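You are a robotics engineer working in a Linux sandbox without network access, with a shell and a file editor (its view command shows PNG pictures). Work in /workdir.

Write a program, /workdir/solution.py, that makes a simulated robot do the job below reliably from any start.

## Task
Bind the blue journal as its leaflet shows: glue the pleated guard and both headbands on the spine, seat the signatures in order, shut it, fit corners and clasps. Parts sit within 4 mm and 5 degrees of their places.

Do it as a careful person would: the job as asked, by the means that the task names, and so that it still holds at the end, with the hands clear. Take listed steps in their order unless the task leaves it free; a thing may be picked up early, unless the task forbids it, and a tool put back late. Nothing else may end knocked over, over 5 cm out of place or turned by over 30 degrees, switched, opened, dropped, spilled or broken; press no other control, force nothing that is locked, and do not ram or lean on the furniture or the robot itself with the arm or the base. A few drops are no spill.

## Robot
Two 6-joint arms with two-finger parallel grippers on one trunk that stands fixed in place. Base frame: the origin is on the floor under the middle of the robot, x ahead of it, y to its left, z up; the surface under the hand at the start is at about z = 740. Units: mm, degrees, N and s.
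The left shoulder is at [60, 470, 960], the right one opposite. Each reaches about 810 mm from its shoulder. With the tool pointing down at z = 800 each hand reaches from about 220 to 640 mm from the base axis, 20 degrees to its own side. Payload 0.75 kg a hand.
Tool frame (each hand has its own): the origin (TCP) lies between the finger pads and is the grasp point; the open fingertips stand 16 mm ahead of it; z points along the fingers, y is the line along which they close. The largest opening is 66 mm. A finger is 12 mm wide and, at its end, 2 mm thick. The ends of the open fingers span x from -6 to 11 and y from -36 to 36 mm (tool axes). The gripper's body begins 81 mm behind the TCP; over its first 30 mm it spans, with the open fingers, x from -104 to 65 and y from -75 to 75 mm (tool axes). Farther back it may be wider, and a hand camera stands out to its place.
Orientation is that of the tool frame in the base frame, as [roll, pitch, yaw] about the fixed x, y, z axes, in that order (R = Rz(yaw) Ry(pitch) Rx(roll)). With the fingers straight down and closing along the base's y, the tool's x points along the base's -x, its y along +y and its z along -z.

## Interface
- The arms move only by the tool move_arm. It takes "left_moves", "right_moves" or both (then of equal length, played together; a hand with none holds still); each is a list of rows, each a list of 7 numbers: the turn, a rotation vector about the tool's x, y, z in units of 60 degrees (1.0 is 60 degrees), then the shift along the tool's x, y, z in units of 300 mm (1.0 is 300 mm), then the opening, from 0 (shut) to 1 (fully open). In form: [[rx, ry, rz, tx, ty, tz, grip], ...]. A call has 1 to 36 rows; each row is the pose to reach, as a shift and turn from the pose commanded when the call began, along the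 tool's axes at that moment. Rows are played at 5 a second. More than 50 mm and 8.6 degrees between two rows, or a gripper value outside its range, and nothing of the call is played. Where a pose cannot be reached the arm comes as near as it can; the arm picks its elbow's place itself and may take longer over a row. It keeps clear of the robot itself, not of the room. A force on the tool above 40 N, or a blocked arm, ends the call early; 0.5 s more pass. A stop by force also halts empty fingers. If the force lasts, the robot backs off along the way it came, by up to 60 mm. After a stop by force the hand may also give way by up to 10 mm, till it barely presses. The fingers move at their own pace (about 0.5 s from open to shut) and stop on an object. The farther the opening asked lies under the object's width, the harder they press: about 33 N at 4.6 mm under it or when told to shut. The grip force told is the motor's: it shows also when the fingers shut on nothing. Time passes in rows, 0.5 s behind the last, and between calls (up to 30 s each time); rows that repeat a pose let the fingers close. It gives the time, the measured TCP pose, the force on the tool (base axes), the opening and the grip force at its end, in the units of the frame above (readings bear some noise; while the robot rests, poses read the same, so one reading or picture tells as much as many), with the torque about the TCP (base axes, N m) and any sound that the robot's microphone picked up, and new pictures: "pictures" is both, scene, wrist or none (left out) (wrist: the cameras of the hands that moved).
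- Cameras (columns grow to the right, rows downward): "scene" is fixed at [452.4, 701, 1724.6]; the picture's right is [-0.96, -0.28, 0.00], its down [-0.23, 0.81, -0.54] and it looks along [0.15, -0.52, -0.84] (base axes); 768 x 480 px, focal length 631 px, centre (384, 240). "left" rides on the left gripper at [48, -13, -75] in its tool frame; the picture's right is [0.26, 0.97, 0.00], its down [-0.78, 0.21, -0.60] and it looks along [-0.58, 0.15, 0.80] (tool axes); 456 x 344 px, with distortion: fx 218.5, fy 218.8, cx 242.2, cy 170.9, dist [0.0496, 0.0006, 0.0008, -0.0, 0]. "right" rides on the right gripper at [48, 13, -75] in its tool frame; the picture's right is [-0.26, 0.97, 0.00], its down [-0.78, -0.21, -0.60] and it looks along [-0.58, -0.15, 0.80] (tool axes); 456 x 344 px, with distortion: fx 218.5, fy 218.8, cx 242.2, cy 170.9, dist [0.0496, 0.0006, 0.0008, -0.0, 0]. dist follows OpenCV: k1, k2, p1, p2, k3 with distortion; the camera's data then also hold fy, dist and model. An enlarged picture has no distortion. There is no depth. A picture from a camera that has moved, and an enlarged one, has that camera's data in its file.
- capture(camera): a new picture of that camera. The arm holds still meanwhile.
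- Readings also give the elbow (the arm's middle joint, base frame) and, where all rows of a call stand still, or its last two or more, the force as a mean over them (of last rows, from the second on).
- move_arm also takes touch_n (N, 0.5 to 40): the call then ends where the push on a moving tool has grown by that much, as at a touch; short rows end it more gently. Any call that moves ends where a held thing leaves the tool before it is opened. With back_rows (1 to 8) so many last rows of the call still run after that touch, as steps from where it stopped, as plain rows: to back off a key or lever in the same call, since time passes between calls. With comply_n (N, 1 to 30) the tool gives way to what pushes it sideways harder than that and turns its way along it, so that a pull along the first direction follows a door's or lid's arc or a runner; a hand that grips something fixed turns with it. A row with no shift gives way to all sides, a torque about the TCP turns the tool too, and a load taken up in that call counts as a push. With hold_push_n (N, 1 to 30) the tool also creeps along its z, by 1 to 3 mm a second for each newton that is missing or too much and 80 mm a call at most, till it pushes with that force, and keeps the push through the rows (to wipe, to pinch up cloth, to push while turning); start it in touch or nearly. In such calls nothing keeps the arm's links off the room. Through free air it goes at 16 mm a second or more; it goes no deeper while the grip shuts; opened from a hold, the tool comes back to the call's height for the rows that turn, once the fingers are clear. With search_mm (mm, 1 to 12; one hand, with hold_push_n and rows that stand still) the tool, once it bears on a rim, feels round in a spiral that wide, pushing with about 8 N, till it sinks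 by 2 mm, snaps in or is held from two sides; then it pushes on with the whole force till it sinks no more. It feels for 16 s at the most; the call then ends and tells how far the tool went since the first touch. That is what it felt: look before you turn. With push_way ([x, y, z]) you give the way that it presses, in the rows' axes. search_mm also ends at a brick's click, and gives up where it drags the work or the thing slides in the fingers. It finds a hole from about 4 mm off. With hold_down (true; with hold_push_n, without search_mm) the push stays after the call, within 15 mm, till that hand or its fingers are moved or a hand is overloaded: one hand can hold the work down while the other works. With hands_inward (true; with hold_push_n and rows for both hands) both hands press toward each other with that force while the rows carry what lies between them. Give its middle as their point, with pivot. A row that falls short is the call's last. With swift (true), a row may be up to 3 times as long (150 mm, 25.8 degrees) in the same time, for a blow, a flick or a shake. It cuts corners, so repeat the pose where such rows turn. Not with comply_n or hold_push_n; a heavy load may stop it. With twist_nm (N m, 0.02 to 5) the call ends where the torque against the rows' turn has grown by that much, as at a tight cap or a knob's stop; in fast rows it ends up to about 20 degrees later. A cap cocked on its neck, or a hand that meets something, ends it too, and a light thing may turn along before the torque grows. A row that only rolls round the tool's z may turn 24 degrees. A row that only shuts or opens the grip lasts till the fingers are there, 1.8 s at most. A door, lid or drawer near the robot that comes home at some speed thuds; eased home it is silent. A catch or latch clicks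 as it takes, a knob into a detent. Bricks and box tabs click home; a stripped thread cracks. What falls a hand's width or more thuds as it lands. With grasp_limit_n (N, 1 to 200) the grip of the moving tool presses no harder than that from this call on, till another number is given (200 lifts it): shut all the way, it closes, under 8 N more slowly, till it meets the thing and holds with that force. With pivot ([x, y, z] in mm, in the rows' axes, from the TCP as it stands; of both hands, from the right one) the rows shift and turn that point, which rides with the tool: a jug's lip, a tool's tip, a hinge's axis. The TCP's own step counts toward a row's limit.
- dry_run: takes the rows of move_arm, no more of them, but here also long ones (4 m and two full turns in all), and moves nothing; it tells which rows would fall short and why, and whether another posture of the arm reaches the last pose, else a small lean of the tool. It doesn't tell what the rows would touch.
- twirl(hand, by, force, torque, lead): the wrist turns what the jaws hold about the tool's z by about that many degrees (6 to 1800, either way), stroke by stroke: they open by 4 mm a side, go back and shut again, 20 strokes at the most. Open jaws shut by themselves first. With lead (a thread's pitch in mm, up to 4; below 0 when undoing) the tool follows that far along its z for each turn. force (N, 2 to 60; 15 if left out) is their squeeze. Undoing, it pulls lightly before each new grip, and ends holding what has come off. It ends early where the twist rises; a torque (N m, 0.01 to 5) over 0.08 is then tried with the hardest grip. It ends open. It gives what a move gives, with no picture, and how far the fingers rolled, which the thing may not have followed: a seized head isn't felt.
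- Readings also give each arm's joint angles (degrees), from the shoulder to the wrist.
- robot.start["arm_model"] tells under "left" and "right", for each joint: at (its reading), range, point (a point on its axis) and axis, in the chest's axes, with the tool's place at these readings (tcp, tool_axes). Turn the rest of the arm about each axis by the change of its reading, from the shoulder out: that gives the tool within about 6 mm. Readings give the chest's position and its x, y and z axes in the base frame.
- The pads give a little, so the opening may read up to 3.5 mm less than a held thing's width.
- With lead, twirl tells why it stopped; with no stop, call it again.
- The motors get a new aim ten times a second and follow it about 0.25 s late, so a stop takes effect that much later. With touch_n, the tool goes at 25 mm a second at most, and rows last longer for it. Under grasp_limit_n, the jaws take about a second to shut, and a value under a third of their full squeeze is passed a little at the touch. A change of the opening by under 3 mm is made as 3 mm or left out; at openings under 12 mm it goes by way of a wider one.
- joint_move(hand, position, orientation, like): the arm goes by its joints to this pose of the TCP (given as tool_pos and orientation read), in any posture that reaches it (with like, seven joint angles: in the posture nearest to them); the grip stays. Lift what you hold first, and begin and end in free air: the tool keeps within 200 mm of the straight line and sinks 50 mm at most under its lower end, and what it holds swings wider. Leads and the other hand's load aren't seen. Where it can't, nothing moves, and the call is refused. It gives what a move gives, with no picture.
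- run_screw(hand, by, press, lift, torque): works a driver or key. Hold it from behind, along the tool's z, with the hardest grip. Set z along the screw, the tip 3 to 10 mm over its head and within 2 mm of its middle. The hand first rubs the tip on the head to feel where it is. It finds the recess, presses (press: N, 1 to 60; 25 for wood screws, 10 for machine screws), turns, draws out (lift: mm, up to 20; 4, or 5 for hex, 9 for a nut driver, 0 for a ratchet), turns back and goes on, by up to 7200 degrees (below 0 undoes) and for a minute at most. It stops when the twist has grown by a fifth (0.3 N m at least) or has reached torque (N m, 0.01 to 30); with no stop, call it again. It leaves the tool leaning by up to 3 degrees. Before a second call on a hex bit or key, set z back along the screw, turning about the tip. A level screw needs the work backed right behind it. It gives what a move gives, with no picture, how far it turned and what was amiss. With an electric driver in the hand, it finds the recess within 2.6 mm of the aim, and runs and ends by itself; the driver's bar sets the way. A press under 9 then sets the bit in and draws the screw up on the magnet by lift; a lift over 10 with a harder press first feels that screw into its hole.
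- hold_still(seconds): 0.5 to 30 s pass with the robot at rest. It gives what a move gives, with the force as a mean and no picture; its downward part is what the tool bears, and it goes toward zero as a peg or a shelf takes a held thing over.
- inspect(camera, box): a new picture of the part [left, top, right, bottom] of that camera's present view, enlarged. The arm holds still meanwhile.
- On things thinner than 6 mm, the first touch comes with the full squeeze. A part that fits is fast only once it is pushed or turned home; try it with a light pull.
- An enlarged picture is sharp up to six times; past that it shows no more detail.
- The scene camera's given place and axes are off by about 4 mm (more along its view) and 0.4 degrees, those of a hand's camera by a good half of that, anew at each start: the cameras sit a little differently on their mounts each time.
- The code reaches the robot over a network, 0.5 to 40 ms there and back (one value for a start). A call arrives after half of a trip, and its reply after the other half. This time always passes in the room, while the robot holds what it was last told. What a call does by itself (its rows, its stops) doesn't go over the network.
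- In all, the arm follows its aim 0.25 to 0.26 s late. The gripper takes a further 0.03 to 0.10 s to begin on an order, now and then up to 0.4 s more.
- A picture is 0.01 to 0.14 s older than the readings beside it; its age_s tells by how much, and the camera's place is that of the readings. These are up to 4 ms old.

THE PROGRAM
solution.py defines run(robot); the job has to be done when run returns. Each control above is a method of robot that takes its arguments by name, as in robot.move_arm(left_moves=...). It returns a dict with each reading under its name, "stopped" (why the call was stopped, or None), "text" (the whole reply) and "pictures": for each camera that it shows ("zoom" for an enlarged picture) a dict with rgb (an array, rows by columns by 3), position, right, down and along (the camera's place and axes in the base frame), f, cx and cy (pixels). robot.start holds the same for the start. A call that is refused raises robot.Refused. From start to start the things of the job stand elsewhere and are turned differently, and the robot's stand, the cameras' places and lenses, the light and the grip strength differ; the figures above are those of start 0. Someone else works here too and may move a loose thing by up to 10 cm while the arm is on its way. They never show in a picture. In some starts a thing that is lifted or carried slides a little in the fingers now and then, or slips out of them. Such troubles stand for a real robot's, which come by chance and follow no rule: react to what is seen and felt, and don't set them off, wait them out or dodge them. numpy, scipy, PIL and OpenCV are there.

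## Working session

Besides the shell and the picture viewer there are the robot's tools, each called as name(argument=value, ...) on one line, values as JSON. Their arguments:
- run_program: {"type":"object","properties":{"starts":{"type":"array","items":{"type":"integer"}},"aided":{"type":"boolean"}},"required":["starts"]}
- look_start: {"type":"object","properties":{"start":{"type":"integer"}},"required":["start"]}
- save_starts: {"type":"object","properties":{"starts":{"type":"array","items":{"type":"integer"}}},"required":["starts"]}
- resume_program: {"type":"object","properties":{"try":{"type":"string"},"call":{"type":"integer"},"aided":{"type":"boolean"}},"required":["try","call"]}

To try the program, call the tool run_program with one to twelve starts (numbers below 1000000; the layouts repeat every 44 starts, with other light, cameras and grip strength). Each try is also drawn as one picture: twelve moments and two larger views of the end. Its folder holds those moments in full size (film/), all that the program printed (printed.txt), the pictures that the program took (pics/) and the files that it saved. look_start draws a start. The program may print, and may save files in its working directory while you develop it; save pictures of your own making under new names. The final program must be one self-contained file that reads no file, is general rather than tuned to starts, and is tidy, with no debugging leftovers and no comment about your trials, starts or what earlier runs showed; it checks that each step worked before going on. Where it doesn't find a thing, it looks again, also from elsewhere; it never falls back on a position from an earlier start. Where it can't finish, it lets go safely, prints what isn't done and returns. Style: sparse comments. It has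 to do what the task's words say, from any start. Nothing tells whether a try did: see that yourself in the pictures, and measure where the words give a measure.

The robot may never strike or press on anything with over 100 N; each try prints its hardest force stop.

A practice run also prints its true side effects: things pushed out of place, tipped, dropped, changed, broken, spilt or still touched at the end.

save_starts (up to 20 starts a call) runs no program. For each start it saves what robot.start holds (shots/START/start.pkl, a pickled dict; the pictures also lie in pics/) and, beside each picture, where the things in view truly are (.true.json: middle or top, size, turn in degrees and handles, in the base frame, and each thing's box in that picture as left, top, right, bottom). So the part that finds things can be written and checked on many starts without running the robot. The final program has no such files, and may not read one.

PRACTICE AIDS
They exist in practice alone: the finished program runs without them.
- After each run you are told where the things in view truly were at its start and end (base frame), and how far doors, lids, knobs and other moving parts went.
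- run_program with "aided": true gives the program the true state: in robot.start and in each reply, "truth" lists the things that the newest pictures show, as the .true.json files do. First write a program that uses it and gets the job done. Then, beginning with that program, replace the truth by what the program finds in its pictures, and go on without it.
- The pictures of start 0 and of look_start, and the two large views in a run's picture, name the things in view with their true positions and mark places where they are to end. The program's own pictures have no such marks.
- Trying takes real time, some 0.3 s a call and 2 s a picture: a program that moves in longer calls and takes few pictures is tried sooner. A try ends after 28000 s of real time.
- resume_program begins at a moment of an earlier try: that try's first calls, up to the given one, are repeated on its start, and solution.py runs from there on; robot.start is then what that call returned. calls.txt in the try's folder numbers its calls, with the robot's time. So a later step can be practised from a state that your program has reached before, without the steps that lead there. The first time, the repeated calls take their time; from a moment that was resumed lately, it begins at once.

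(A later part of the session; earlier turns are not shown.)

```bash
cd /workdir; cat src/c_models.py src/d_kin.py src/e_hand.py
```

```text
# ---------------------------------------------------------------- the parts (mm)

def box(x, y, z):
    return np.array([(a, b, c) for a in span(x) for b in span(y) for c in span(z)], float)


def span(a):
    return (-a, a) if np.isscalar(a) else a


def prism(profile, axis, ends):
    return np.array([np.insert(np.array(p, float), axis, e) for p in profile for e in span(ends)])


def drum(radii, heights, centre=(0, 0)):
    turn = np.arange(20) * np.pi / 10
    return np.array([(centre[0] + r * np.cos(a), centre[1] + r * np.sin(a), z)
                     for r, z in zip(np.broadcast_to(radii, len(heights)), heights) for a in turn])


def cover_shape(label):
    """The hinge is the x axis; the open cover lies along +y with its inner face at z = 0."""
    solids = [(box(85, (0, 112), (-4, 0)), 'navy'), (box(80.3, (3, 107.5), (0, 0.1)), 'cream')]
    solids += [(box((x - 11, x + 11), (90.5, 112.3), (-4.3, 0.3)), 'brown') for x in (-32, 32)]
    if label:
        solids.append((box(33.2, (25.1, 75), (0.1, 0.2)), 'green', 0.5))
    return Shape(solids, 1)


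def signature_shape(colour):
    tab = TAB[colour]
    return Shape([(prism([(-1, 0), (1, 0), (1.85, 3), (1.85, 90), (-1.85, 90), (-1.85, 3)], 0, 73), 'paper'),
                  (box((tab - 10, tab + 10), 2.4, (81, 105)), colour, 2)])


def palm_shape(side):
    """The gripper's body, its two cameras and the wrist."""
    sizes = [((-26, 24), 75, (-105, -81)), ((-36, 24), 30, (-160, -100)), ((-104, -30), 26, (-140, -88)),
             ((24, 65), (-1 * side, -25 * side), (-100, -72)), (26, 30, (-230, -150))]
    return Shape([(box(*size), 'black', 0) for size in sizes])


# The binding board's origin is the top of the spine where the case lies in the middle of its block.
LEVEL, DECK, MAT = 774.0, -26.0, -34.0
RACK, STANDS, HOLDER = (198, 236, 274, 312, 350), (-285, -345), (65, -335)
ORDER = ('red', 'yellow', 'green', 'blue', 'purple')
TAB = {colour: 24 * (k - 2) for k, colour in enumerate(ORDER)}
PITCH = 7.2

TABLE = Shape([(box((-400, 600), 900, (MAT - 30, MAT)), 'mat', 0)])
BOARD = Shape([(box((-162, 122), 390, (-32, DECK)), 'wood', 0.5), (box(95, 100, (DECK, -4)), 'block', 0.5),
               (drum(24, (DECK, 20), HOLDER), 'cork', 0.5)]
              + [(box((-60, 40), (y + 3 * w, y + 9 * w), (DECK, -4.5)), 'cork', 0.3) for y in RACK for w in (1, -1)]
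              + [(box((-140, -50), (y - 2, y + 2), (DECK, 14)), 'steel') for y in STANDS], 1)
SPINE = Shape([(box(85, 23, (-4, 0)), 'navy'), (box(83.4, 21.1, (0, 0.1)), 'lining')], 1)
FRONT, BACK = cover_shape(True), cover_shape(False)
SIGNATURES = {colour: signature_shape(colour) for colour in ORDER}
GUARD = Shape([(box(75.5, 18.7, (0, 2)), 'grey')] + [(box((73.7 * w, 75.5 * w), 18.7, (0, 15)), 'grey', 3) for w in (1, -1)]
              + [(prism([(y - 0.7, 0), (y + 0.7, 0), (y + 0.7, 15.2), (y, 19.2), (y - 0.7, 15.2)], 0, 75.5), 'grey')
                 for y in PITCH * (np.arange(6) - 2.5)])
BAND = Shape([(box(4, 18, (0, 12)), 'cloth'),
              (prism([(4 * np.cos(a), 12 + 4 * np.sin(a)) for a in np.radians(np.arange(0, 181, 30))], 1, 18), 'stripe')])
CLASP = Shape([(box(7.9, 28.9, (0, 1.4)), 'brass'), (drum((4.5, 4.5, 2.7), (1.4, 2.4, 4.4)), 'brass', 0)]
              + [(prism(np.array(leg) * [w, 1], 0, 7.9), 'brass') for w in (1, -1)
                 for leg in ([(28.9, 0), (27.5, 0), (27.5, -14.9), (28.9, -14.9)],
                             [(28.9, -14.9), (27.5, -14.9), (29.1, -19.3), (29.9, -19.3)])])
CORNER = Shape([(box((-24, 1.6), 3.42, (0, 1.2)), 'brass'), (box((0, 1.6), 3.42, (-24, 0)), 'brass')]
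               + [(np.array([(x, w * (y - t), z) for t in (0, 1) for x, y, z in
                             ((0, 3.42, 0), (-24, 3.42, 0), (-22, 3.6, -4), (-2, 4.5, -24), (-0.5, 4.5, -24))]), 'brass')
                  for w in (1, -1)])
BOTTLE = Shape([(drum((10, 17, 17), (31, 37, 105)), 'white'), (drum(9.5, (17, 31)), 'green'), (drum((1.3, 3.7), (0, 17)), 'green')])

LIMB = Shape([(box(48, 48, (-40, 335)), 'black', 0)])
BLADE = np.array([(8.7, -0.1, 16), (-1, -0.1, 16), (8.7, 2.15, 16), (-1, 2.15, 16), (18, 4.5, -30), (18, 22.3, -30),
                  (-26.6, 7.05, -55), (-26.6, 22, -55)])
HEEL = np.array([(x, y, z) for x, z in ((16, -30), (27.5, -46), (27.5, -53), (20, -59), (20, -81), (-24, -81), (-24, -52))
                 for y in (1.6 - z / 10, 26)])
FINGERS = [Shape([(BLADE * [1, way, 1], 'black'), (HEEL * [1, way, 1], 'black', 0)]) for way in (1, -1)]


# ---------------------------------------------------------------- arm kinematics

UPPER, CRANK, FORE, REACH = 305.8, 11.22, 300.0, 199.7
SIDE = {'left': 1, 'right': -1}


def shoulder(side):
    return np.array([60.0, 470.0 * side, 960.0])


def limbs(side, q):
    """The poses of the upper arm and the forearm."""
    waist = rot(-side * q[0] * Z)
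    upper = pose(shoulder(side), waist @ rot((q[1] + CRANK) * Y))
    return upper, pose(apply(upper, UPPER * Z), waist @ rot((q[1] + q[2]) * Y))


def forward(side, q):
    """The tool's pose, and its nudge per degree of each of the six joints."""
    (s, waist), (elbow, fore) = ((T[:3, 3], T[:3, :3]) for T in limbs(side, q))
    wrist = elbow + fore[:, 2] * FORE
    rolled = fore @ rot(-side * q[3] * Z)
    R = rolled @ rot(q[4] * Y) @ rot(-side * q[5] * Z)
    p = wrist + R[:, 2] * REACH
    axes = np.array([-side * Z, waist[:, 1], waist[:, 1], -side * fore[:, 2], rolled[:, 1], -side * R[:, 2]])
    arms = np.radians(p - np.array([s, s, elbow, wrist, wrist, wrist]))
    return pose(p, R), np.c_[np.cross(axes, arms), axes].T


def stretch(side, T):
    return np.linalg.norm(T[:3, 3] - T[:3, 2] * REACH - shoulder(side))


def inverse(side, T):
    d = T[:3, 3] - T[:3, 2] * REACH - shoulder(side)
    r = min(np.linalg.norm(d), UPPER + FORE - 0.01)
    around, fall = np.degrees([np.arctan2(d[1], d[0]), np.arccos(d[2] / np.linalg.norm(d))])
    a, b = np.degrees(np.arccos([(UPPER ** 2 + r * r - FORE ** 2) / (2 * UPPER * r),
                                 (FORE ** 2 + r * r - UPPER ** 2) / (2 * FORE * r)]))
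    M = (rot(around * Z) @ rot((fall + b) * Y)).T @ T[:3, :3]
    roll, bend, spin = np.degrees([np.arctan2(M[1, 2], M[0, 2]), np.arccos(np.clip(M[2, 2], -1, 1)),
                                   np.arctan2(M[2, 1], -M[2, 0])])
    return np.array([-side * around, fall - a - CRANK, a + b + CRANK, -side * roll, bend, -side * spin])


# ---------------------------------------------------------------- one arm with its camera

HUB = np.array([450.0, 0.0, 800.0])
DRIFT = spread(0.8, 0.2)
SAG = np.array([0, -1.25, -0.45, 0, 0, 0])
FRICTION = np.array([0.18, 0.9, 0.25, 0.08, 0.08, 0.2])
SLACK = np.array([0.03, 0.1, 0.05, 0.05, 0.05, 0.05])
PINCH = np.array([3.85, 0, 11.0])
PLAY = np.array([0.3, 0.3, 0.3, 0.4, 0.4, 0.5])
LOWEST, HIGHEST = np.array([-170, -90, 5, -165, 16, -170]), np.array([170, 68, 170, 165, 122, 170])


class Trouble(Exception):
    pass


def picture_pose(picture):
    axes = np.array([picture['right'], picture['down'], picture['along']]).T
    return pose(picture['position'], Rotation.from_matrix(axes).as_matrix())


def between(A, B, t):
    return nudge(A, t * gap_between(B, A))


class Hand:
    """Keeps the tool's true pose from the motor readings and a running calibration."""

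    def __init__(self, robot, name):
        self.robot, self.name, self.side = robot, name, SIDE[name]
        self.tool = Frame()
        self.camera = Frame(parent=self.tool)
        self.fingers = [Body('finger', shape, parent=self.tool) for shape in FINGERS]
        self.palm = Body('palm', palm_shape(self.side), parent=self.tool)
        self.limbs = [Body('arm', LIMB), Body('arm', LIMB)]
        # Joint offsets, error of the base, and what neither explains.
        self.state = np.zeros(18)
        self.cov = np.zeros((18, 18))
        self.cov[:6, :6] = np.diag(np.square([2.0, 1.0, 1.0, 4.0, 2.0, 3.0]))
        self.cov[6:12, 6:12], self.cov[12:, 12:] = spread(7, 0.5), DRIFT
        self.leads = np.array([SAG - FRICTION, SAG + FRICTION])
        self.way, self.run, self.practised = np.zeros((3, 6), int)
        self.q = self.mate = self.held = self.hold = self.held_gap = None
        self.grip, self.adrift = 1.0, True
        self.update(robot.start)
        self.camera.local = inv(self.told) @ picture_pose(robot.start['pictures'][name])
        self.goal, self.order = self.q, self.q + SAG
        self.aim = forward(self.side, self.order)[0]

    def read(self, reply):
        self.update(reply)
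        self.mate.update(reply)

    def update(self, reply):
        get = lambda key: np.array(reply[f'{self.name}_{key}'], float)
        self.reply, self.gap = reply, float(get('finger_gap'))
        self.told = pose(get('tool_pos'), Rotation.from_euler('xyz', get('orientation'), degrees=True).as_matrix())
        q = np.delete(get('joint angles'), 2)
        T, J = forward(self.side, q)
        q = q + np.linalg.solve(J.T @ J + np.eye(6), J.T @ gap_between(self.told, T))
        if self.q is not None:
            moved = np.abs(q - self.q).max()
            keep = np.exp(-moved / 25 - 0.03 * (moved > 0.08))
            self.state[12:] *= keep
            self.cov[12:] *= keep
            self.cov[:, 12:] *= keep
            self.cov[12:, 12:] += (1 - keep ** 2) * DRIFT
        self.q = q
        self.tool.T = self.true_pose(q)
        for finger, way in zip(self.fingers, (1, -1)):
            finger.local = pose(way * self.gap / 2 * Y)
        self.limbs[0].T, self.limbs[1].T = limbs(self.side, q)

    def base(self):
        return nudge(pose(HUB), self.state[6:12]) @ pose(-HUB)

    def true_pose(self, q):
        return nudge(self.base() @ forward(self.side, q + self.state[:6])[0], self.state[12:])

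    def joints_for(self, T):
        return inverse(self.side, inv(self.base()) @ nudge(T, -self.state[12:])) - self.state[:6]

    def ease(self, T):
        """How far a pose is from the ends of the arm's reach, in mm or degrees; below 0 it can't be reached."""
        q = self.joints_for(T)
        return min(598 - stretch(self.side, inv(self.base()) @ T), 2 * (q - LOWEST).min(), 2 * (HIGHEST - q).min())

    def sensitivity(self):
        return np.hstack([forward(self.side, self.q + self.state[:6])[1], carry(self.tool.p - HUB), np.eye(6)])

    def prior(self):
        H = self.sensitivity()
        return self.true_pose(self.q), H @ self.cov @ H.T

    def learn(self, T, cov):
        """Takes over a pose of the tool that was fitted from self.prior()."""
        H, before = self.sensitivity(), self.prior()[1]
        gain = self.cov @ H.T @ np.linalg.inv(before)
        for _ in range(3):
            self.state += gain @ gap_between(T, self.true_pose(self.q))
        self.cov = self.cov - gain @ (before - cov) @ gain.T
        self.tool.T = self.true_pose(self.q)

    def solids(self, T, gap):
        """The gripper at that pose and opening, for clearance()."""
        return [(shape, T @ pose(way * gap / 2 * Y)) for shape, way in zip(FINGERS, (1, -1))] + [(self.palm.shape, T)]

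    def send(self, order):
        """A joint move; it ends more exactly than rows do and makes the commanded pose a known one."""
        aim = forward(self.side, order)[0]
        angles = Rotation.from_matrix(aim[:3, :3]).as_euler('xyz', degrees=True)
        try:
            self.read(self.robot.joint_move(hand=self.name, position=aim[:3, 3].tolist(), orientation=angles.tolist(),
                                            like=np.insert(order, 2, 0).tolist()))
        except self.robot.Refused:
            return play({self: [order]})
        self.order, self.aim, self.adrift = order, aim, False
        return self.check()

    @property
    def dropped(self):
        return self.held is not None and self.gap < self.held_gap - 2

    def check(self, may_touch=False):
        """Whether the last call ran to its end; raises Trouble where it ended badly."""
        stopped = self.reply['stopped']
        cut = bool(stopped) or 'out of reach' in self.reply['text']
        if cut:
            self.goal, self.order, self.adrift = self.q, self.q + self.lead, True
            self.aim = forward(self.side, self.order)[0]
        if self.dropped:
            raise Trouble(f'the {self.held.name} slipped from the fingers')
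        if stopped and not may_touch:
            raise Trouble(f'the {self.name} arm was stopped: {stopped}')
        return not cut

    def orders(self, path):
        """Commands for a path of joint angles; each joint is led by what sag and friction hold back in its direction."""
        last, orders = self.goal, []
        for q in path:
            going = np.abs(q - last) > SLACK
            way = np.where(going, q > last, self.way)
            self.run = np.where(way == self.way, self.run, 0) + np.abs(q - last) * going
            before, self.way, last = self.lead, way, np.where(going, q, last)
            if not orders:
                orders.append(self.goal + 0.15 * before + 0.85 * self.lead)
            orders.append(q + self.lead)
        self.goal = path[-1]
        return orders

    @property
    def lead(self):
        return self.leads[self.way, np.arange(6)]

    def adapt(self, gain):
        """Corrects the leads by the miss of a move that ended in free air."""
        weight = np.array([1, 1, 1, 2.5, 2.5, 2.5])
        J = forward(self.side, self.q)[1] * weight[:, None] * (self.run > 0.2)
        change = np.linalg.solve(J.T @ J + 2 * np.eye(6), J.T @ (weight * gap_between(self.meant, self.tool.T)))
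        change *= gain / max(np.abs(change).max(), 1)
        self.leads += 0.35 * change
        self.leads[self.way, np.arange(6)] += 0.65 * change

    def arc(self, A, B, speed=30):
        """Joint angles from A to B, by the joints."""
        a, b = self.joints_for(A), self.joints_for(B)
        n = int(max(np.linalg.norm(B[:3, 3] - A[:3, 3]) / speed, np.abs(b - a).max() / 6)) + 2
        t = np.linspace(0, 1, n + 1)[1:]
        return list(a + np.outer(0.5 * t + 0.5 * t * t * (3 - 2 * t), b - a))

    def straight(self, A, B, speed):
        """Joint angles from A to B, on a straight line."""
        d = gap_between(B, A)
        n = int(max(np.linalg.norm(d[:3]) / speed, np.linalg.norm(d[3:]) / 5)) + 1
        return [self.joints_for(between(A, B, (k + 1) / n)) for k in range(n)]

    @property
    def meant(self):
        """Where the last motion was meant to end."""
        return self.true_pose(self.goal)

    def follow(self, path, **options):
        return play({self: self.orders(path)}, **options)

    def line(self, T, speed=12, **options):
        return self.follow(self.straight(self.meant, T, speed), **options)

    def shift(self, d, speed=12, **options):
        return self.line(pose(d) @ self.meant, speed, **options)

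    def step(self, T):
        """A short, exact move; joints that turn back take up their friction first."""
        lead = self.lead
        ready, order = self.orders([self.joints_for(T)])
        if np.abs(self.lead - lead)[:3].max() > 0.6:
            self.send(ready)
        return self.send(order)

    def settle(self, T, run=-12 * Z, tolerance=0.6, tries=4):
        """Comes to T along the vector run; where it misses, it goes back and allows for the miss."""
        for _ in range(tries):
            goal = self.joints_for(T)
            way = goal - self.joints_for(pose(-run) @ T)
            start = goal - np.where(way > 0, 1, -1) * np.maximum(np.abs(way), PLAY)
            self.follow(list(np.linspace(self.goal, start, int(np.abs(start - self.goal).max() / 0.8) + 3)[1:]))
            self.adapt(0.2)
            self.step(T)
            self.adapt(0.9 if np.abs(goal - self.practised).max() > 3 else 0.55)
            self.practised = goal
            miss = gap_between(T, self.tool.T)
            if np.linalg.norm(np.r_[miss[:3] - 0.6 * unit(run) * (miss[:3] @ unit(run)), 0.4 * miss[3:]]) < tolerance:
                break
        return miss

    def relax(self):
        """Takes the command back to where the arm stands, so that it no longer presses."""
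        self.goal, self.run = self.q, np.zeros(6)
        return play({self: [self.q + self.leads.mean(0)] * 2})

    def jaws(self, gap, **options):
        self.grip = float(np.clip(gap / 66, 0, 1))
        return play({self: [self.order] * (6 if options else 3)}, **options)

    def find_mount(self):
        """Finds how the camera sits on the hand from the outline of the fingers."""
        prior = self.camera.T, spread(2.5, 0.25)
        views = [self.picture()] + [self.picture(apply(f.T, box(14, 14, (0, 16)))) for f in self.fingers]
        search(views[:1], self.fingers, self.fingers, self.camera, prior[1])
        return refine(views, self.fingers, self.fingers, {self.camera: prior}).share()

    def picture(self, points=None, margin=8):
        """An enlarged view that holds the points, or the whole view."""
        given = self.robot.start['pictures'][self.name]
        return zoomed(self.robot, self.name, given, self.camera, points, margin)


def play(orders, **options):
    """Sends joint commands {hand: list}, all of one length, as rows; False if the robot ended the call early."""
    hands = list(orders)
    poses, last = [], np.array([h.order for h in hands])
    for step in np.stack(list(orders.values()), 1):
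        d = np.array([gap_between(forward(h.side, a)[0], forward(h.side, b)[0]) for h, a, b in zip(hands, step, last)])
        n = int(max(np.linalg.norm(d[:, :3], axis=1).max() / 42, np.linalg.norm(d[:, 3:], axis=1).max() / 7.5,
                    np.abs(step - last).max() / 9)) + 1
        poses += [[forward(h.side, q)[0] for h, q in zip(hands, last + (step - last) * (k + 1) / n)] for k in range(n)]
        last = step
    for part in np.array_split(np.array(poses), (len(poses) + 21) // 22):
        rows = {h.name + '_moves': [[*(rotvec(D[:3, :3]) / 60).tolist(), *(D[:3, 3] / 300).tolist(), h.grip]
                                    for D in inv(h.aim) @ part[:, k]] for k, h in enumerate(hands)}
        hands[0].read(hands[0].robot.move_arm(**rows, **options))
        for k, h in enumerate(hands):
            h.aim, h.order = part[-1, k], last[k]
        if not all([h.check('touch_n' in options) for h in hands]):
            return False
    return True


def zoomed(robot, name, given, camera, points, margin):
    size = np.array(given['rgb'].shape[1::-1], float)
    middle, half = size / 2, size / 2
    if points is not None:
        v = apply(inv(camera.T), points)
        uv = np.array([given['cx'], given['cy']]) + given['f'] * v[:, :2] / np.maximum(v[:, 2:], 20)
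        low, high = np.clip(uv.min(0) - margin, 0, size), np.clip(uv.max(0) + margin, 0, size)
        half = size / 2 * np.clip(((high - low) / size).max(), 1 / 6, 1)
        middle = np.clip((low + high) / 2, half, size - half)
    box_ = [int(round(a)) for a in (*(middle - half), *(middle + half))]
    return View(robot.inspect(camera=name, box=box_)['pictures']['zoom'], camera)
```

```bash
cd /workdir; cat src/f_bench.py src/g_find.py
```

```text
# ---------------------------------------------------------------- the bench: what is where, and how to get there

FLAT = spread((1, 1, 0.02), (0.01, 0.01, 0.7))
APART = 72


def lean(angle, yaw=0):
    """The tool's axes when its fingers lean away from the robot."""
    return rot(yaw * Z) @ rot(-angle * Y) @ DOWN


def placed(bodies):
    return [(b.shape, b.T) for b in bodies]


def in_sight(eye, target, solids, but):
    """Whether nothing lies between the eye and the target, but within that distance of it."""
    far = np.linalg.norm(target - eye)
    return all(shape.cast(apply(inv(T), eye), ((target - eye) / far @ T[:3, :3])[None])[0][0] > far - but for shape, T in solids)


class Bench:
    def __init__(self, robot):
        self.robot = robot
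        self.left, self.right = self.hands = Hand(robot, 'left'), Hand(robot, 'right')
        self.left.mate, self.right.mate = self.right, self.left
        self.scene = Frame(picture_pose(robot.start['pictures']['scene']))
        self.scene_cov = spread(4, 0.4)
        self.table = Body('table', TABLE, pose([500, 0, LEVEL]))
        self.board = Body('binding board', BOARD, pose([500, 90, LEVEL]))
        self.spine = Body('case', SPINE, parent=self.board)
        self.spine.cov = self.spine.play = 0.2 * FLAT
        self.covers = [Body('front board', FRONT, parent=self.spine), Body('back board', BACK, parent=self.spine)]
        for cover, yaw in zip(self.covers, (0, 180)):
            cover.local = pose(R=rot(yaw * Z)) @ pose(23 * Y)
            cover.cov = cover.play = spread(0.01, (1, 0.01, 0.01))
        self.parts, self.obstacles = [], []

    def add(self, name, shape, local, cov, play=0.1 * FLAT):
        part = Body(name, shape, self.board.T @ local, self.board)
        part.cov, part.play = cov, play
        self.parts.append(part)
        return part

    def things(self, but=()):
        """All that stands on the table."""
        return [b for b in [self.table, self.board, self.spine] + self.covers + self.parts
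                if b not in but and not any(b.rides(h.tool) for h in self.hands)]

    def everything(self):
        return self.things() + [b for h in self.hands for b in h.fingers + h.limbs + [h.palm, h.held] if b]

    # -- seeing

    def scene_view(self, points=None):
        return zoomed(self.robot, 'scene', self.robot.start['pictures']['scene'], self.scene, points, 4)

    def find_board(self, radius, yaws):
        """Finds the binding board in the scene camera's view."""
        view, marks, before = self.scene_view(), self.marks(), (self.board.T, self.scene.T)
        self.board.T = scan(view, marks, self.things(), self.board, radius, 7, yaws)[0][1]
        search([view], marks, self.everything(), self.board, 4 * FLAT)
        views = [view] + [self.scene_view(apply(self.board.T, box(140, (0, y), 10))) for y in (390, -390)]
        priors = {self.board: (self.board.T, 16 * FLAT), self.scene: (self.scene.T, self.scene_cov)}
        fit = refine(views, marks, self.everything(), priors)
        self.note('board', None, share=fit.share(), p=self.board.p, yaw=heading(self.board.T))
        if fit.share() < 0.5:
            self.board.T, self.scene.T = before
            return False
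        self.scene_cov = spread(0.5, 0.03)
        self.doubt_hands()
        return True

    def doubt_hands(self):
        """The hands are calibrated by the binding board, so they take over what is unsure about its place."""
        for hand in self.hands:
            hand.cov[6:12, 6:12] += spread((1.5, 1.5, 0), (0, 0, 0.2))

    def marks(self):
        """The things whose places are known well enough to find a camera by them."""
        return [b for b in self.things([self.table]) if b.cov is None or np.trace(b.cov[:3, :3]) < 3]

    def locate(self, hand):
        """Finds the hand from its whole view, and gives that."""
        view, world, marks = hand.picture(), self.everything(), self.marks()
        T, cov = hand.prior()
        best = 0, T
        for k in range(3):
            hand.tool.T = T
            if k or np.trace(cov[:3, :3]) > 9:
                search([view], marks, world, hand.tool, cov * (1 + k), tries=3000)
                search([view], marks, world, hand.tool, spread(2, 0.7))
            share = refine([view], marks, world, {hand.tool: (T, cov)}).share()
            if share > best[0]:
                best = share, hand.tool.T
            if share > 0.62:
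                break
        hand.tool.T = best[1] if best[0] > 0.45 else T
        self.note('locate', view, hand, share=best[0], d=gap_between(best[1], T))
        if best[0] <= 0.45:
            raise Trouble('the binding board is not where it was')
        return view

    def look(self, hands, things=(), spots=None):
        """Fits the hands and the things to new pictures of the spots (lists of points; else the things themselves)."""
        views, priors = [], {}
        for hand in hands:
            priors[hand.tool] = hand.prior()
            views += [self.locate(hand)] + [hand.picture(p) for p in spots or [b.corners for b in things]]
        world = self.everything()
        seen = self.marks() + [b for b in things if b not in self.marks()]
        priors.update({thing: (thing.T, turned(thing.cov + thing.play, thing.parent.R)) for thing in things})
        was = {frame: frame.local for frame in priors}

        def fitted(priors):
            for frame in priors:
                frame.local = was[frame]
            for thing in things:
                if np.trace(priors[thing][1]) > 12:
                    search(views, [b for b in world if b.rides(thing)], world, thing, priors[thing][1], 2500)
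            return refine(views, seen, world, priors, widths=(5, 3, 1.8)), {frame: frame.local for frame in priors}, priors

        fit, poses, priors = fitted(priors)
        for thing in things:
            if fit.share(thing) < 0.62:
                strayed = fitted({**priors, thing: (priors[thing][0], priors[thing][1] + 200 * turned(thing.play, thing.parent.R))})
                if strayed[0].share(thing) > fit.share(thing) + 0.1:
                    self.note('STRAYED', None, what=thing.name, was=fit.share(thing), now=strayed[0].share(thing))
                    fit, poses, priors = strayed
        for frame, local in poses.items():
            frame.local = local
        for hand in hands:
            hand.learn(hand.tool.T, fit.cov[hand.tool])
        for thing in things:
            thing.cov = turned(fit.cov[thing], thing.parent.R.T)
        for v in views:
            self.note('look', v, fit=fit, things=things, priors=priors, was=was, last=v is views[-1])
        return fit

    def note(self, *a, **k):
        pass

    # -- moving

    def room(self, hand, T, gap=None, but=(), most=25.0):
        """How far the gripper at T, and what it holds, is from the things on the table."""
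        mine = hand.solids(T, hand.gap if gap is None else gap)
        if hand.held and hand.held not in but:
            mine.append((hand.held.shape, T @ hand.held.local))
        return clearance(mine, placed(self.things(but) + self.obstacles), most)

    def apart(self, hand, T):
        """How far the gripper at T is from the other one."""
        return clearance(hand.solids(T, hand.gap), placed(hand.mate.fingers + [hand.mate.palm]), APART)

    def bottom(self, hand, T):
        solids = hand.solids(T, 66) + ([(hand.held.shape, T @ hand.held.local)] if hand.held else [])
        return min(apply(P, shape.corners)[:, 2].min() for shape, P in solids)

    def top(self):
        return max(b.corners[:, 2].max() for b in self.things())

    def raised(self, hand, T, height):
        """T lifted till nothing of the hand is under that height; it leans and draws in as far as the reach asks for."""
        inward = unit((shoulder(hand.side) - T[:3, 3]) * [1, 1, 0])
        axis = T[:3, 1] * np.sign(np.cross(T[:3, 2], T[:3, 1]) @ inward)
        for k in range(30):
            P = nudge(T, np.r_[10 * max(k - 6, 0) * inward, 6 * min(k, 6) * axis])
            P = above(P, max(height - self.bottom(hand, P), 0))
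            if hand.ease(P) > 4:
                return P
        return T

    def free(self, hand, start, path, need):
        dense = [hand.true_pose(q) for a, b in zip([hand.joints_for(start)] + path, path) for q in ((a + b) / 2, b)]
        least = min(self.apart(hand, start), APART) - 6
        return all(self.room(hand, T, most=need + 1) > need and self.apart(hand, T) > least for T in dense)

    def route(self, hand, start, T):
        """Joint angles from start to T through free air: directly where there is room, else over the top."""
        first, last = (min(0.7 * self.room(hand, P) - 1, 16) for P in (start, T))
        path = hand.arc(start, T)
        if self.free(hand, start, path, max(min(first, last), min(np.linalg.norm(T[:3, 3] - start[:3, 3]) / 6 - 15, 12))):
            return path
        for height in self.top() + np.array([-75, -45, -10, 25, 85]):
            A, B = self.raised(hand, start, height), self.raised(hand, T, height)
            up, over, down = hand.straight(start, A, 22), hand.arc(A, B), hand.straight(B, T, 18)
            if self.free(hand, A, over, 16) and self.free(hand, start, up, first) and self.free(hand, B, down, last):
                return up + over + over[-1:] + down
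        return None

    def travel(self, hand, T, may_ask=True):
        """Moves to T; the other hand makes way where it has to."""
        if hand.adrift:
            hand.step(hand.tool.T)
        path = self.route(hand, hand.meant, T) if self.apart(hand, T) >= APART else None
        if path is None and may_ask:
            self.travel(hand.mate, self.parking(hand.mate), False)
            path = self.route(hand, hand.meant, T)
        if path is None:
            raise Trouble(f'the {hand.name} arm has no free way')
        if not hand.follow(path + path[-1:]):
            raise Trouble(f'the {hand.name} arm fell short on its way')
        hand.adapt(0.35)

    def parking(self, hand):
        """A pose out of the other hand's way and, as far as can be, out of the scene camera's."""
        spots = apply(self.board.T, list(product((-180, -20, 140), range(-400, 401, 100), [0])))
        options = []
        for turn in (-30, -55, 0, 25):
            R = rot(turn * hand.side * Z)
            T = pose(shoulder(hand.side) + R @ [270, 0, 60], R @ lean(0))
            arm = hand.solids(T, 66) + [(LIMB, P) for P in limbs(hand.side, inverse(hand.side, T))]
            options.append((sum(not in_sight(self.scene.p, p, arm, 0) for p in spots), T))
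        return min(options, key=lambda option: option[0])[1]

    def park(self):
        for hand in sorted(self.hands, key=lambda hand: -hand.tool.p[2]):
            self.travel(hand, self.parking(hand))

    def viewpoint(self, hand, target, distance, dip, yaw, busy=(), around=((0, 0, 0),)):
        """A pose from which the hand's camera sees the target from about that distance and direction, clear of the busy solids."""
        camera, options = hand.camera.local, []
        for more, up, side, steeper, turn in product(range(0, 250, 25), (0.4, 0.25, 0.55), (0, -0.4, 0.4),
                                                     (0, -10, 10, 20, -20, 35), (0, -15, 15, -35, 35)):
            cost = more / 50 + abs(up - 0.4) * 3 + abs(side) + abs(steeper) / 12 + abs(turn) / 18
            options.append((cost, distance + more, (side, -up, 1), dip + steeper, yaw + turn))
        for _, far, spot, down, way in sorted(options):
            sight = camera[:3, :3] @ unit(np.array(spot))
            level = DOWN @ sight
            R = lean(np.degrees(np.arctan2(-level[2], level[0])) - down)
            R = rot((way - np.degrees(np.arctan2((R @ sight)[1], (R @ sight)[0]))) * Z) @ R
            T = pose(target - R @ (camera[:3, 3] + sight * far), R)
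            if (hand.ease(T) > 8 and all(in_sight(apply(T, camera[:3, 3]), target + d, placed(self.things()), 15) for d in around)
                    and self.room(hand, T) > 20 and clearance(hand.solids(T, hand.gap), busy, APART + 6) > APART + 5):
                return T
        return None


# ---------------------------------------------------------------- finding the loose parts

UPRIGHT, ON_SIDE = np.eye(3), rot(90 * Y)
LOOSE = {GUARD: ('pleated guard', 1), BAND: ('headband', 2), CLASP: ('clasp', 2)}
FACES = {GUARD: [(UPRIGHT, 180)], BAND: [(UPRIGHT, 180), (ON_SIDE, 360)], CLASP: [(UPRIGHT, 180), (ON_SIDE, 360)]}
TILTS = np.array([rot((a, b, 0)) for a, b in product(range(-30, 31, 3), repeat=2) if np.hypot(a, b) <= 30])
# Where the right hand looks for loose parts: the spot on the binding board, distance, dip and direction.
OUTLOOKS = [((10, -280), 380, 65, 0), ((-130, -260), 340, 78, 0), ((-130, -20), 340, 70, 30), ((140, -280), 280, 60, 45),
            ((-90, -370), 260, 88, 0), ((60, -380), 260, 60, -35), ((190, -130), 300, 60, 30), ((0, -60), 330, 60, 45),
            ((-110, -330), 260, 60, 60), ((-110, 150), 380, 55, 60)]
BARE = [STUFF.index(name) for name in ('wood', 'mat', 'block', 'cream', 'lining')]


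def on_deck(p, margin=0):
    return (np.abs(p[..., 0] + 20) < 142 - margin) & (np.abs(p[..., 1]) < 390 - margin)


class Finder(Bench):
    def ground(self, p):
        """The height of what lies under points (board frame)."""
        case = apply(inv(self.board.T), np.vstack([c.corners for c in self.covers]))
        on_case = ((p[..., :2] > case.min(0)[:2]) & (p[..., :2] < case.max(0)[:2])).all(-1)
        return np.where(on_case, 0, np.where(on_deck(p), DECK, MAT))

    def resting(self, shape, spot, R):
        """How a part lies with its middle over the spot: flat, or tipped over an edge (board frame)."""
        under = (shape.probes - shape.middle) @ R.T
        under = under[under[:, 2] < under[:, 2].min() + 3]
        under, spot = under[::len(under) // 150 + 1], spot * [1, 1, 0]
        tilts = TILTS if np.ptp(self.ground(under + spot)) else UPRIGHT[None]
        p = under @ tilts.transpose(0, 2, 1) + spot
        height = (self.ground(p) - p[..., 2]).max(1)
        R = tilts[height.argmin()] @ R
        return pose(spot + height.min() * Z - R @ shape.middle, R)

    def hints(self, view, shape):
        """Spots (board frame) where the view has the colours of that kind of part and nothing known stands."""
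        x, y = np.meshgrid(np.arange(-230, 290, 3.0), np.arange(-470, 440, 3.0))
        chart = np.dstack([x, y, np.full_like(x, DECK + 8)])
        if 'bare' not in view.maps:
            uv, depth = view.project(apply(self.board.T, chart))
            seen, stuff = view.inside(uv, 1) & (depth > 20), np.full(x.shape, -1)
            stuff[seen] = view.cast(self.everything(), uv[seen])[2]
            colour = np.log(view.sample(uv) + 14)
            wood = stuff == STUFF.index('wood')
            view.maps['colour'] = colour - np.median(colour[wood], 0) if wood.any() else 0 * colour
            view.maps['bare'] = cv2.erode(np.uint8(np.isin(stuff, BARE)), np.ones((3, 3), np.uint8))
        red, green, blue = view.maps['colour'].transpose(2, 0, 1)
        pink = red + blue - 2 * green
        cue, least, usual = {BAND: (np.minimum(pink - 0.14, red + 0.8), 4, 35),
                             CLASP: (np.minimum(-pink - 0.2, red + 0.25), 20, 130),
                             GUARD: (np.minimum(pink - 0.03, -red - 0.45), 120, 650)}[shape]
        _, _, stats, middles = cv2.connectedComponentsWithStats(np.uint8(cue > 0) * view.maps['bare'])
        blobs = [(abs(np.log(area / usual)), k) for k, area in enumerate(stats[:, 4]) if k and least <= area < 4 * usual]
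        return [chart[0, 0] + 3 * np.r_[middles[k], 0] for _, k in sorted(blobs)[:5]]

    def guesses(self, view, part, spot):
        """Ways for the part to lie near the spot that would look about as the view does."""
        world, shape, eye = self.everything(), part.shape, apply(inv(self.board.T), view.camera.p)
        step = 1.2 + shape.radius / 40
        for face, turn in FACES[shape]:
            found, half = [], np.ptp(shape.corners @ face[2]) / 2
            for R in (rot(yaw * Z) @ face for yaw in range(0, turn, 6 if shape is GUARD else 12)):
                part.local = self.resting(shape, spot, R)
                score, part.T = scan(view, [part], world, part, 8 * step + shape.radius / 4, step, [0])[0]
                found.append((score, apply(part.local, shape.middle) - eye, R))
            for _, ray, R in sorted(found, key=lambda option: -option[0])[:3]:
                for height in half + np.r_[MAT:DECK + 1:2, 0]:
                    local = self.resting(shape, eye + ray * (height - eye[2]) / ray[2], R)
                    if abs(apply(local, shape.middle)[2] - height) < 1.3:
                        yield from (local @ pose(k * PITCH * Y) for k in ((0, 1, -1) if shape is GUARD else (0,)))

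    def near_edge(self, part):
        return np.ptp(self.ground(apply(part.local, part.shape.probes) + box(3, 3, 0)[:, None])) > 0

    def identify(self, views, part, spot):
        """Lays the part where it fits the views best near the spot; gives how well that is."""
        world, best = self.everything(), (0, part.T, None)
        for part.local in [local for view in views for local in self.guesses(view, part, spot)]:
            reach = carry(part.p - part.middle)
            cov = spread((2.5, 2.5, 1.5), 7) if self.near_edge(part) else spread((2, 2, 0.05), (0.05, 0.05, 6))
            prior = part.T, reach @ cov @ reach.T
            search(views, [part], world, part, prior[1], 700)
            fit = refine(views, [part], world, {part: prior})
            whole = sum(e.weight.sum() * e.spacing for e in outline(views, [part], [], margin=-1e4))
            score = fit.share() * min(fit.length()[1] / (0.6 * whole + 1), 1)
            if score > best[0]:
                best = score, part.T, fit.cov[part] + 0.2 / len(views) ** 2 * prior[1]
        score, part.T, cov = best
        if score:
            part.cov = turned(cov, self.board.R.T)
        return score

    def of(self, shape):
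        return [part for part in self.parts if part.shape is shape]

    def missing(self, shapes=LOOSE):
        return [shape for shape in shapes if len(self.of(shape)) < LOOSE[shape][1]]

    def settled(self, part):
        """Whether the part lies flat on the binding board, so that it rides along."""
        p = apply(inv(self.board.T), part.corners)
        return p[:, 2].min() > DECK - 1.5 and on_deck(p, -8).all() and on_deck(p.mean(0), 6)

    def lose(self, part):
        if part.shape in LOOSE:
            self.parts.remove(part)

    def close_up(self, hand, shape, spot):
        view = hand.picture(apply(self.board.T, spot + box(shape.radius + 14, shape.radius + 14, 8)))
        view.camera = Frame(view.camera.T)
        return view

    def spot_parts(self, hand):
        """Adds the missing parts that the hand sees; a doubtful one gets a second look from the side."""
        whole, leads = self.look([hand]).views[0], []
        for shape in self.missing():
            sure = len(self.of(shape))
            for spot in self.hints(whole, shape):
                if sure < LOOSE[shape][1]:
                    part, view = Body(LOOSE[shape][0], shape, parent=self.board), self.close_up(hand, shape, spot)
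                    score = self.identify([view], part, spot)
                    self.note('lead', view, hand, part=part, score=score, spot=spot)
                    leads.append((score, part, view))
                    sure += score > 0.6
        for score, part, view in sorted(leads, key=lambda lead: -lead[0]):
            spot = apply(part.local, part.shape.middle)
            known = any(np.linalg.norm(other.middle - part.middle) < 12 for other in self.parts)
            if known or score < 0.36 or not self.missing([part.shape]):
                continue
            if score < 0.6 or self.near_edge(part):
                around = np.vstack([np.zeros(3), 12 * np.array([X, -X, Y, -Y])])
                poses = (self.viewpoint(hand, part.middle + 6 * Z, 200 + part.shape.radius, 52, yaw, around=around) for yaw in (55, -35))
                T = next((T for T in poses if T is not None), None)
                if T is not None:
                    self.travel(hand, T)
                    self.look([hand])
                    second = self.close_up(hand, part.shape, spot)
                    score = self.identify([view, second], part, spot)
                    self.note('second', second, hand, part=part, score=score, spot=spot)
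            if score > 0.48:
                part.play = 0.1 * FLAT + self.near_edge(part) * spread(0.15, 0.4)
                self.parts.append(part)

    def survey(self, shapes=LOOSE):
        """Looks from one place after the other till all parts of these kinds are known."""
        hand = self.right
        for spot, distance, dip, yaw in OUTLOOKS:
            T = self.viewpoint(hand, apply(self.board.T, [*spot, DECK + 10]), distance, dip, yaw) if self.missing(shapes) else None
            if T is not None:
                hand.jaws(66)
                self.travel(hand, T)
                self.spot_parts(hand)

    def need(self, shapes):
        self.survey(shapes)
        if self.missing(shapes):
            raise Trouble(f'a {LOOSE[self.missing(shapes)[0]][0]} is not to be found')

    def read_rack(self, signatures):
        """Sorts the signatures into the rack's slots by the colours of their tabs."""
        hand = self.left
        T = self.viewpoint(hand, apply(self.board.T, [-10, RACK[2] - 30, 75]), 260, 62, -15)
        if T is None:
            raise Trouble('the rack cannot be seen')
        self.travel(hand, T)
        self.look([hand])
        view = hand.picture(np.vstack([s.corners[s.corners[:, 2] > LEVEL + 50] for s in signatures]))
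        patch = np.array(list(product((-5, 0, 5), range(-8, 9, 2), (96, 100, 104)))) + [-10, 0, DECK]
        cost = np.zeros((len(ORDER), len(RACK)))
        for (i, colour), (j, y) in product(enumerate(ORDER), enumerate(RACK)):
            seen = tone(view.sample(view.project(apply(self.board.T, patch + [TAB[colour], y, 0]))[0][None])[0])
            cost[i, j] = np.percentile(np.linalg.norm((seen - tone(COLOUR[colour]))[:, 1:], axis=1), 15)
        for signature, j in zip(signatures, linear_sum_assignment(cost)[1]):
            signature.local = pose([-10, RACK[j], DECK])
        self.note('rack', view, hand, slots=linear_sum_assignment(cost)[1], cost=cost.min(1), next=np.sort(cost, 1)[:, 1])
```

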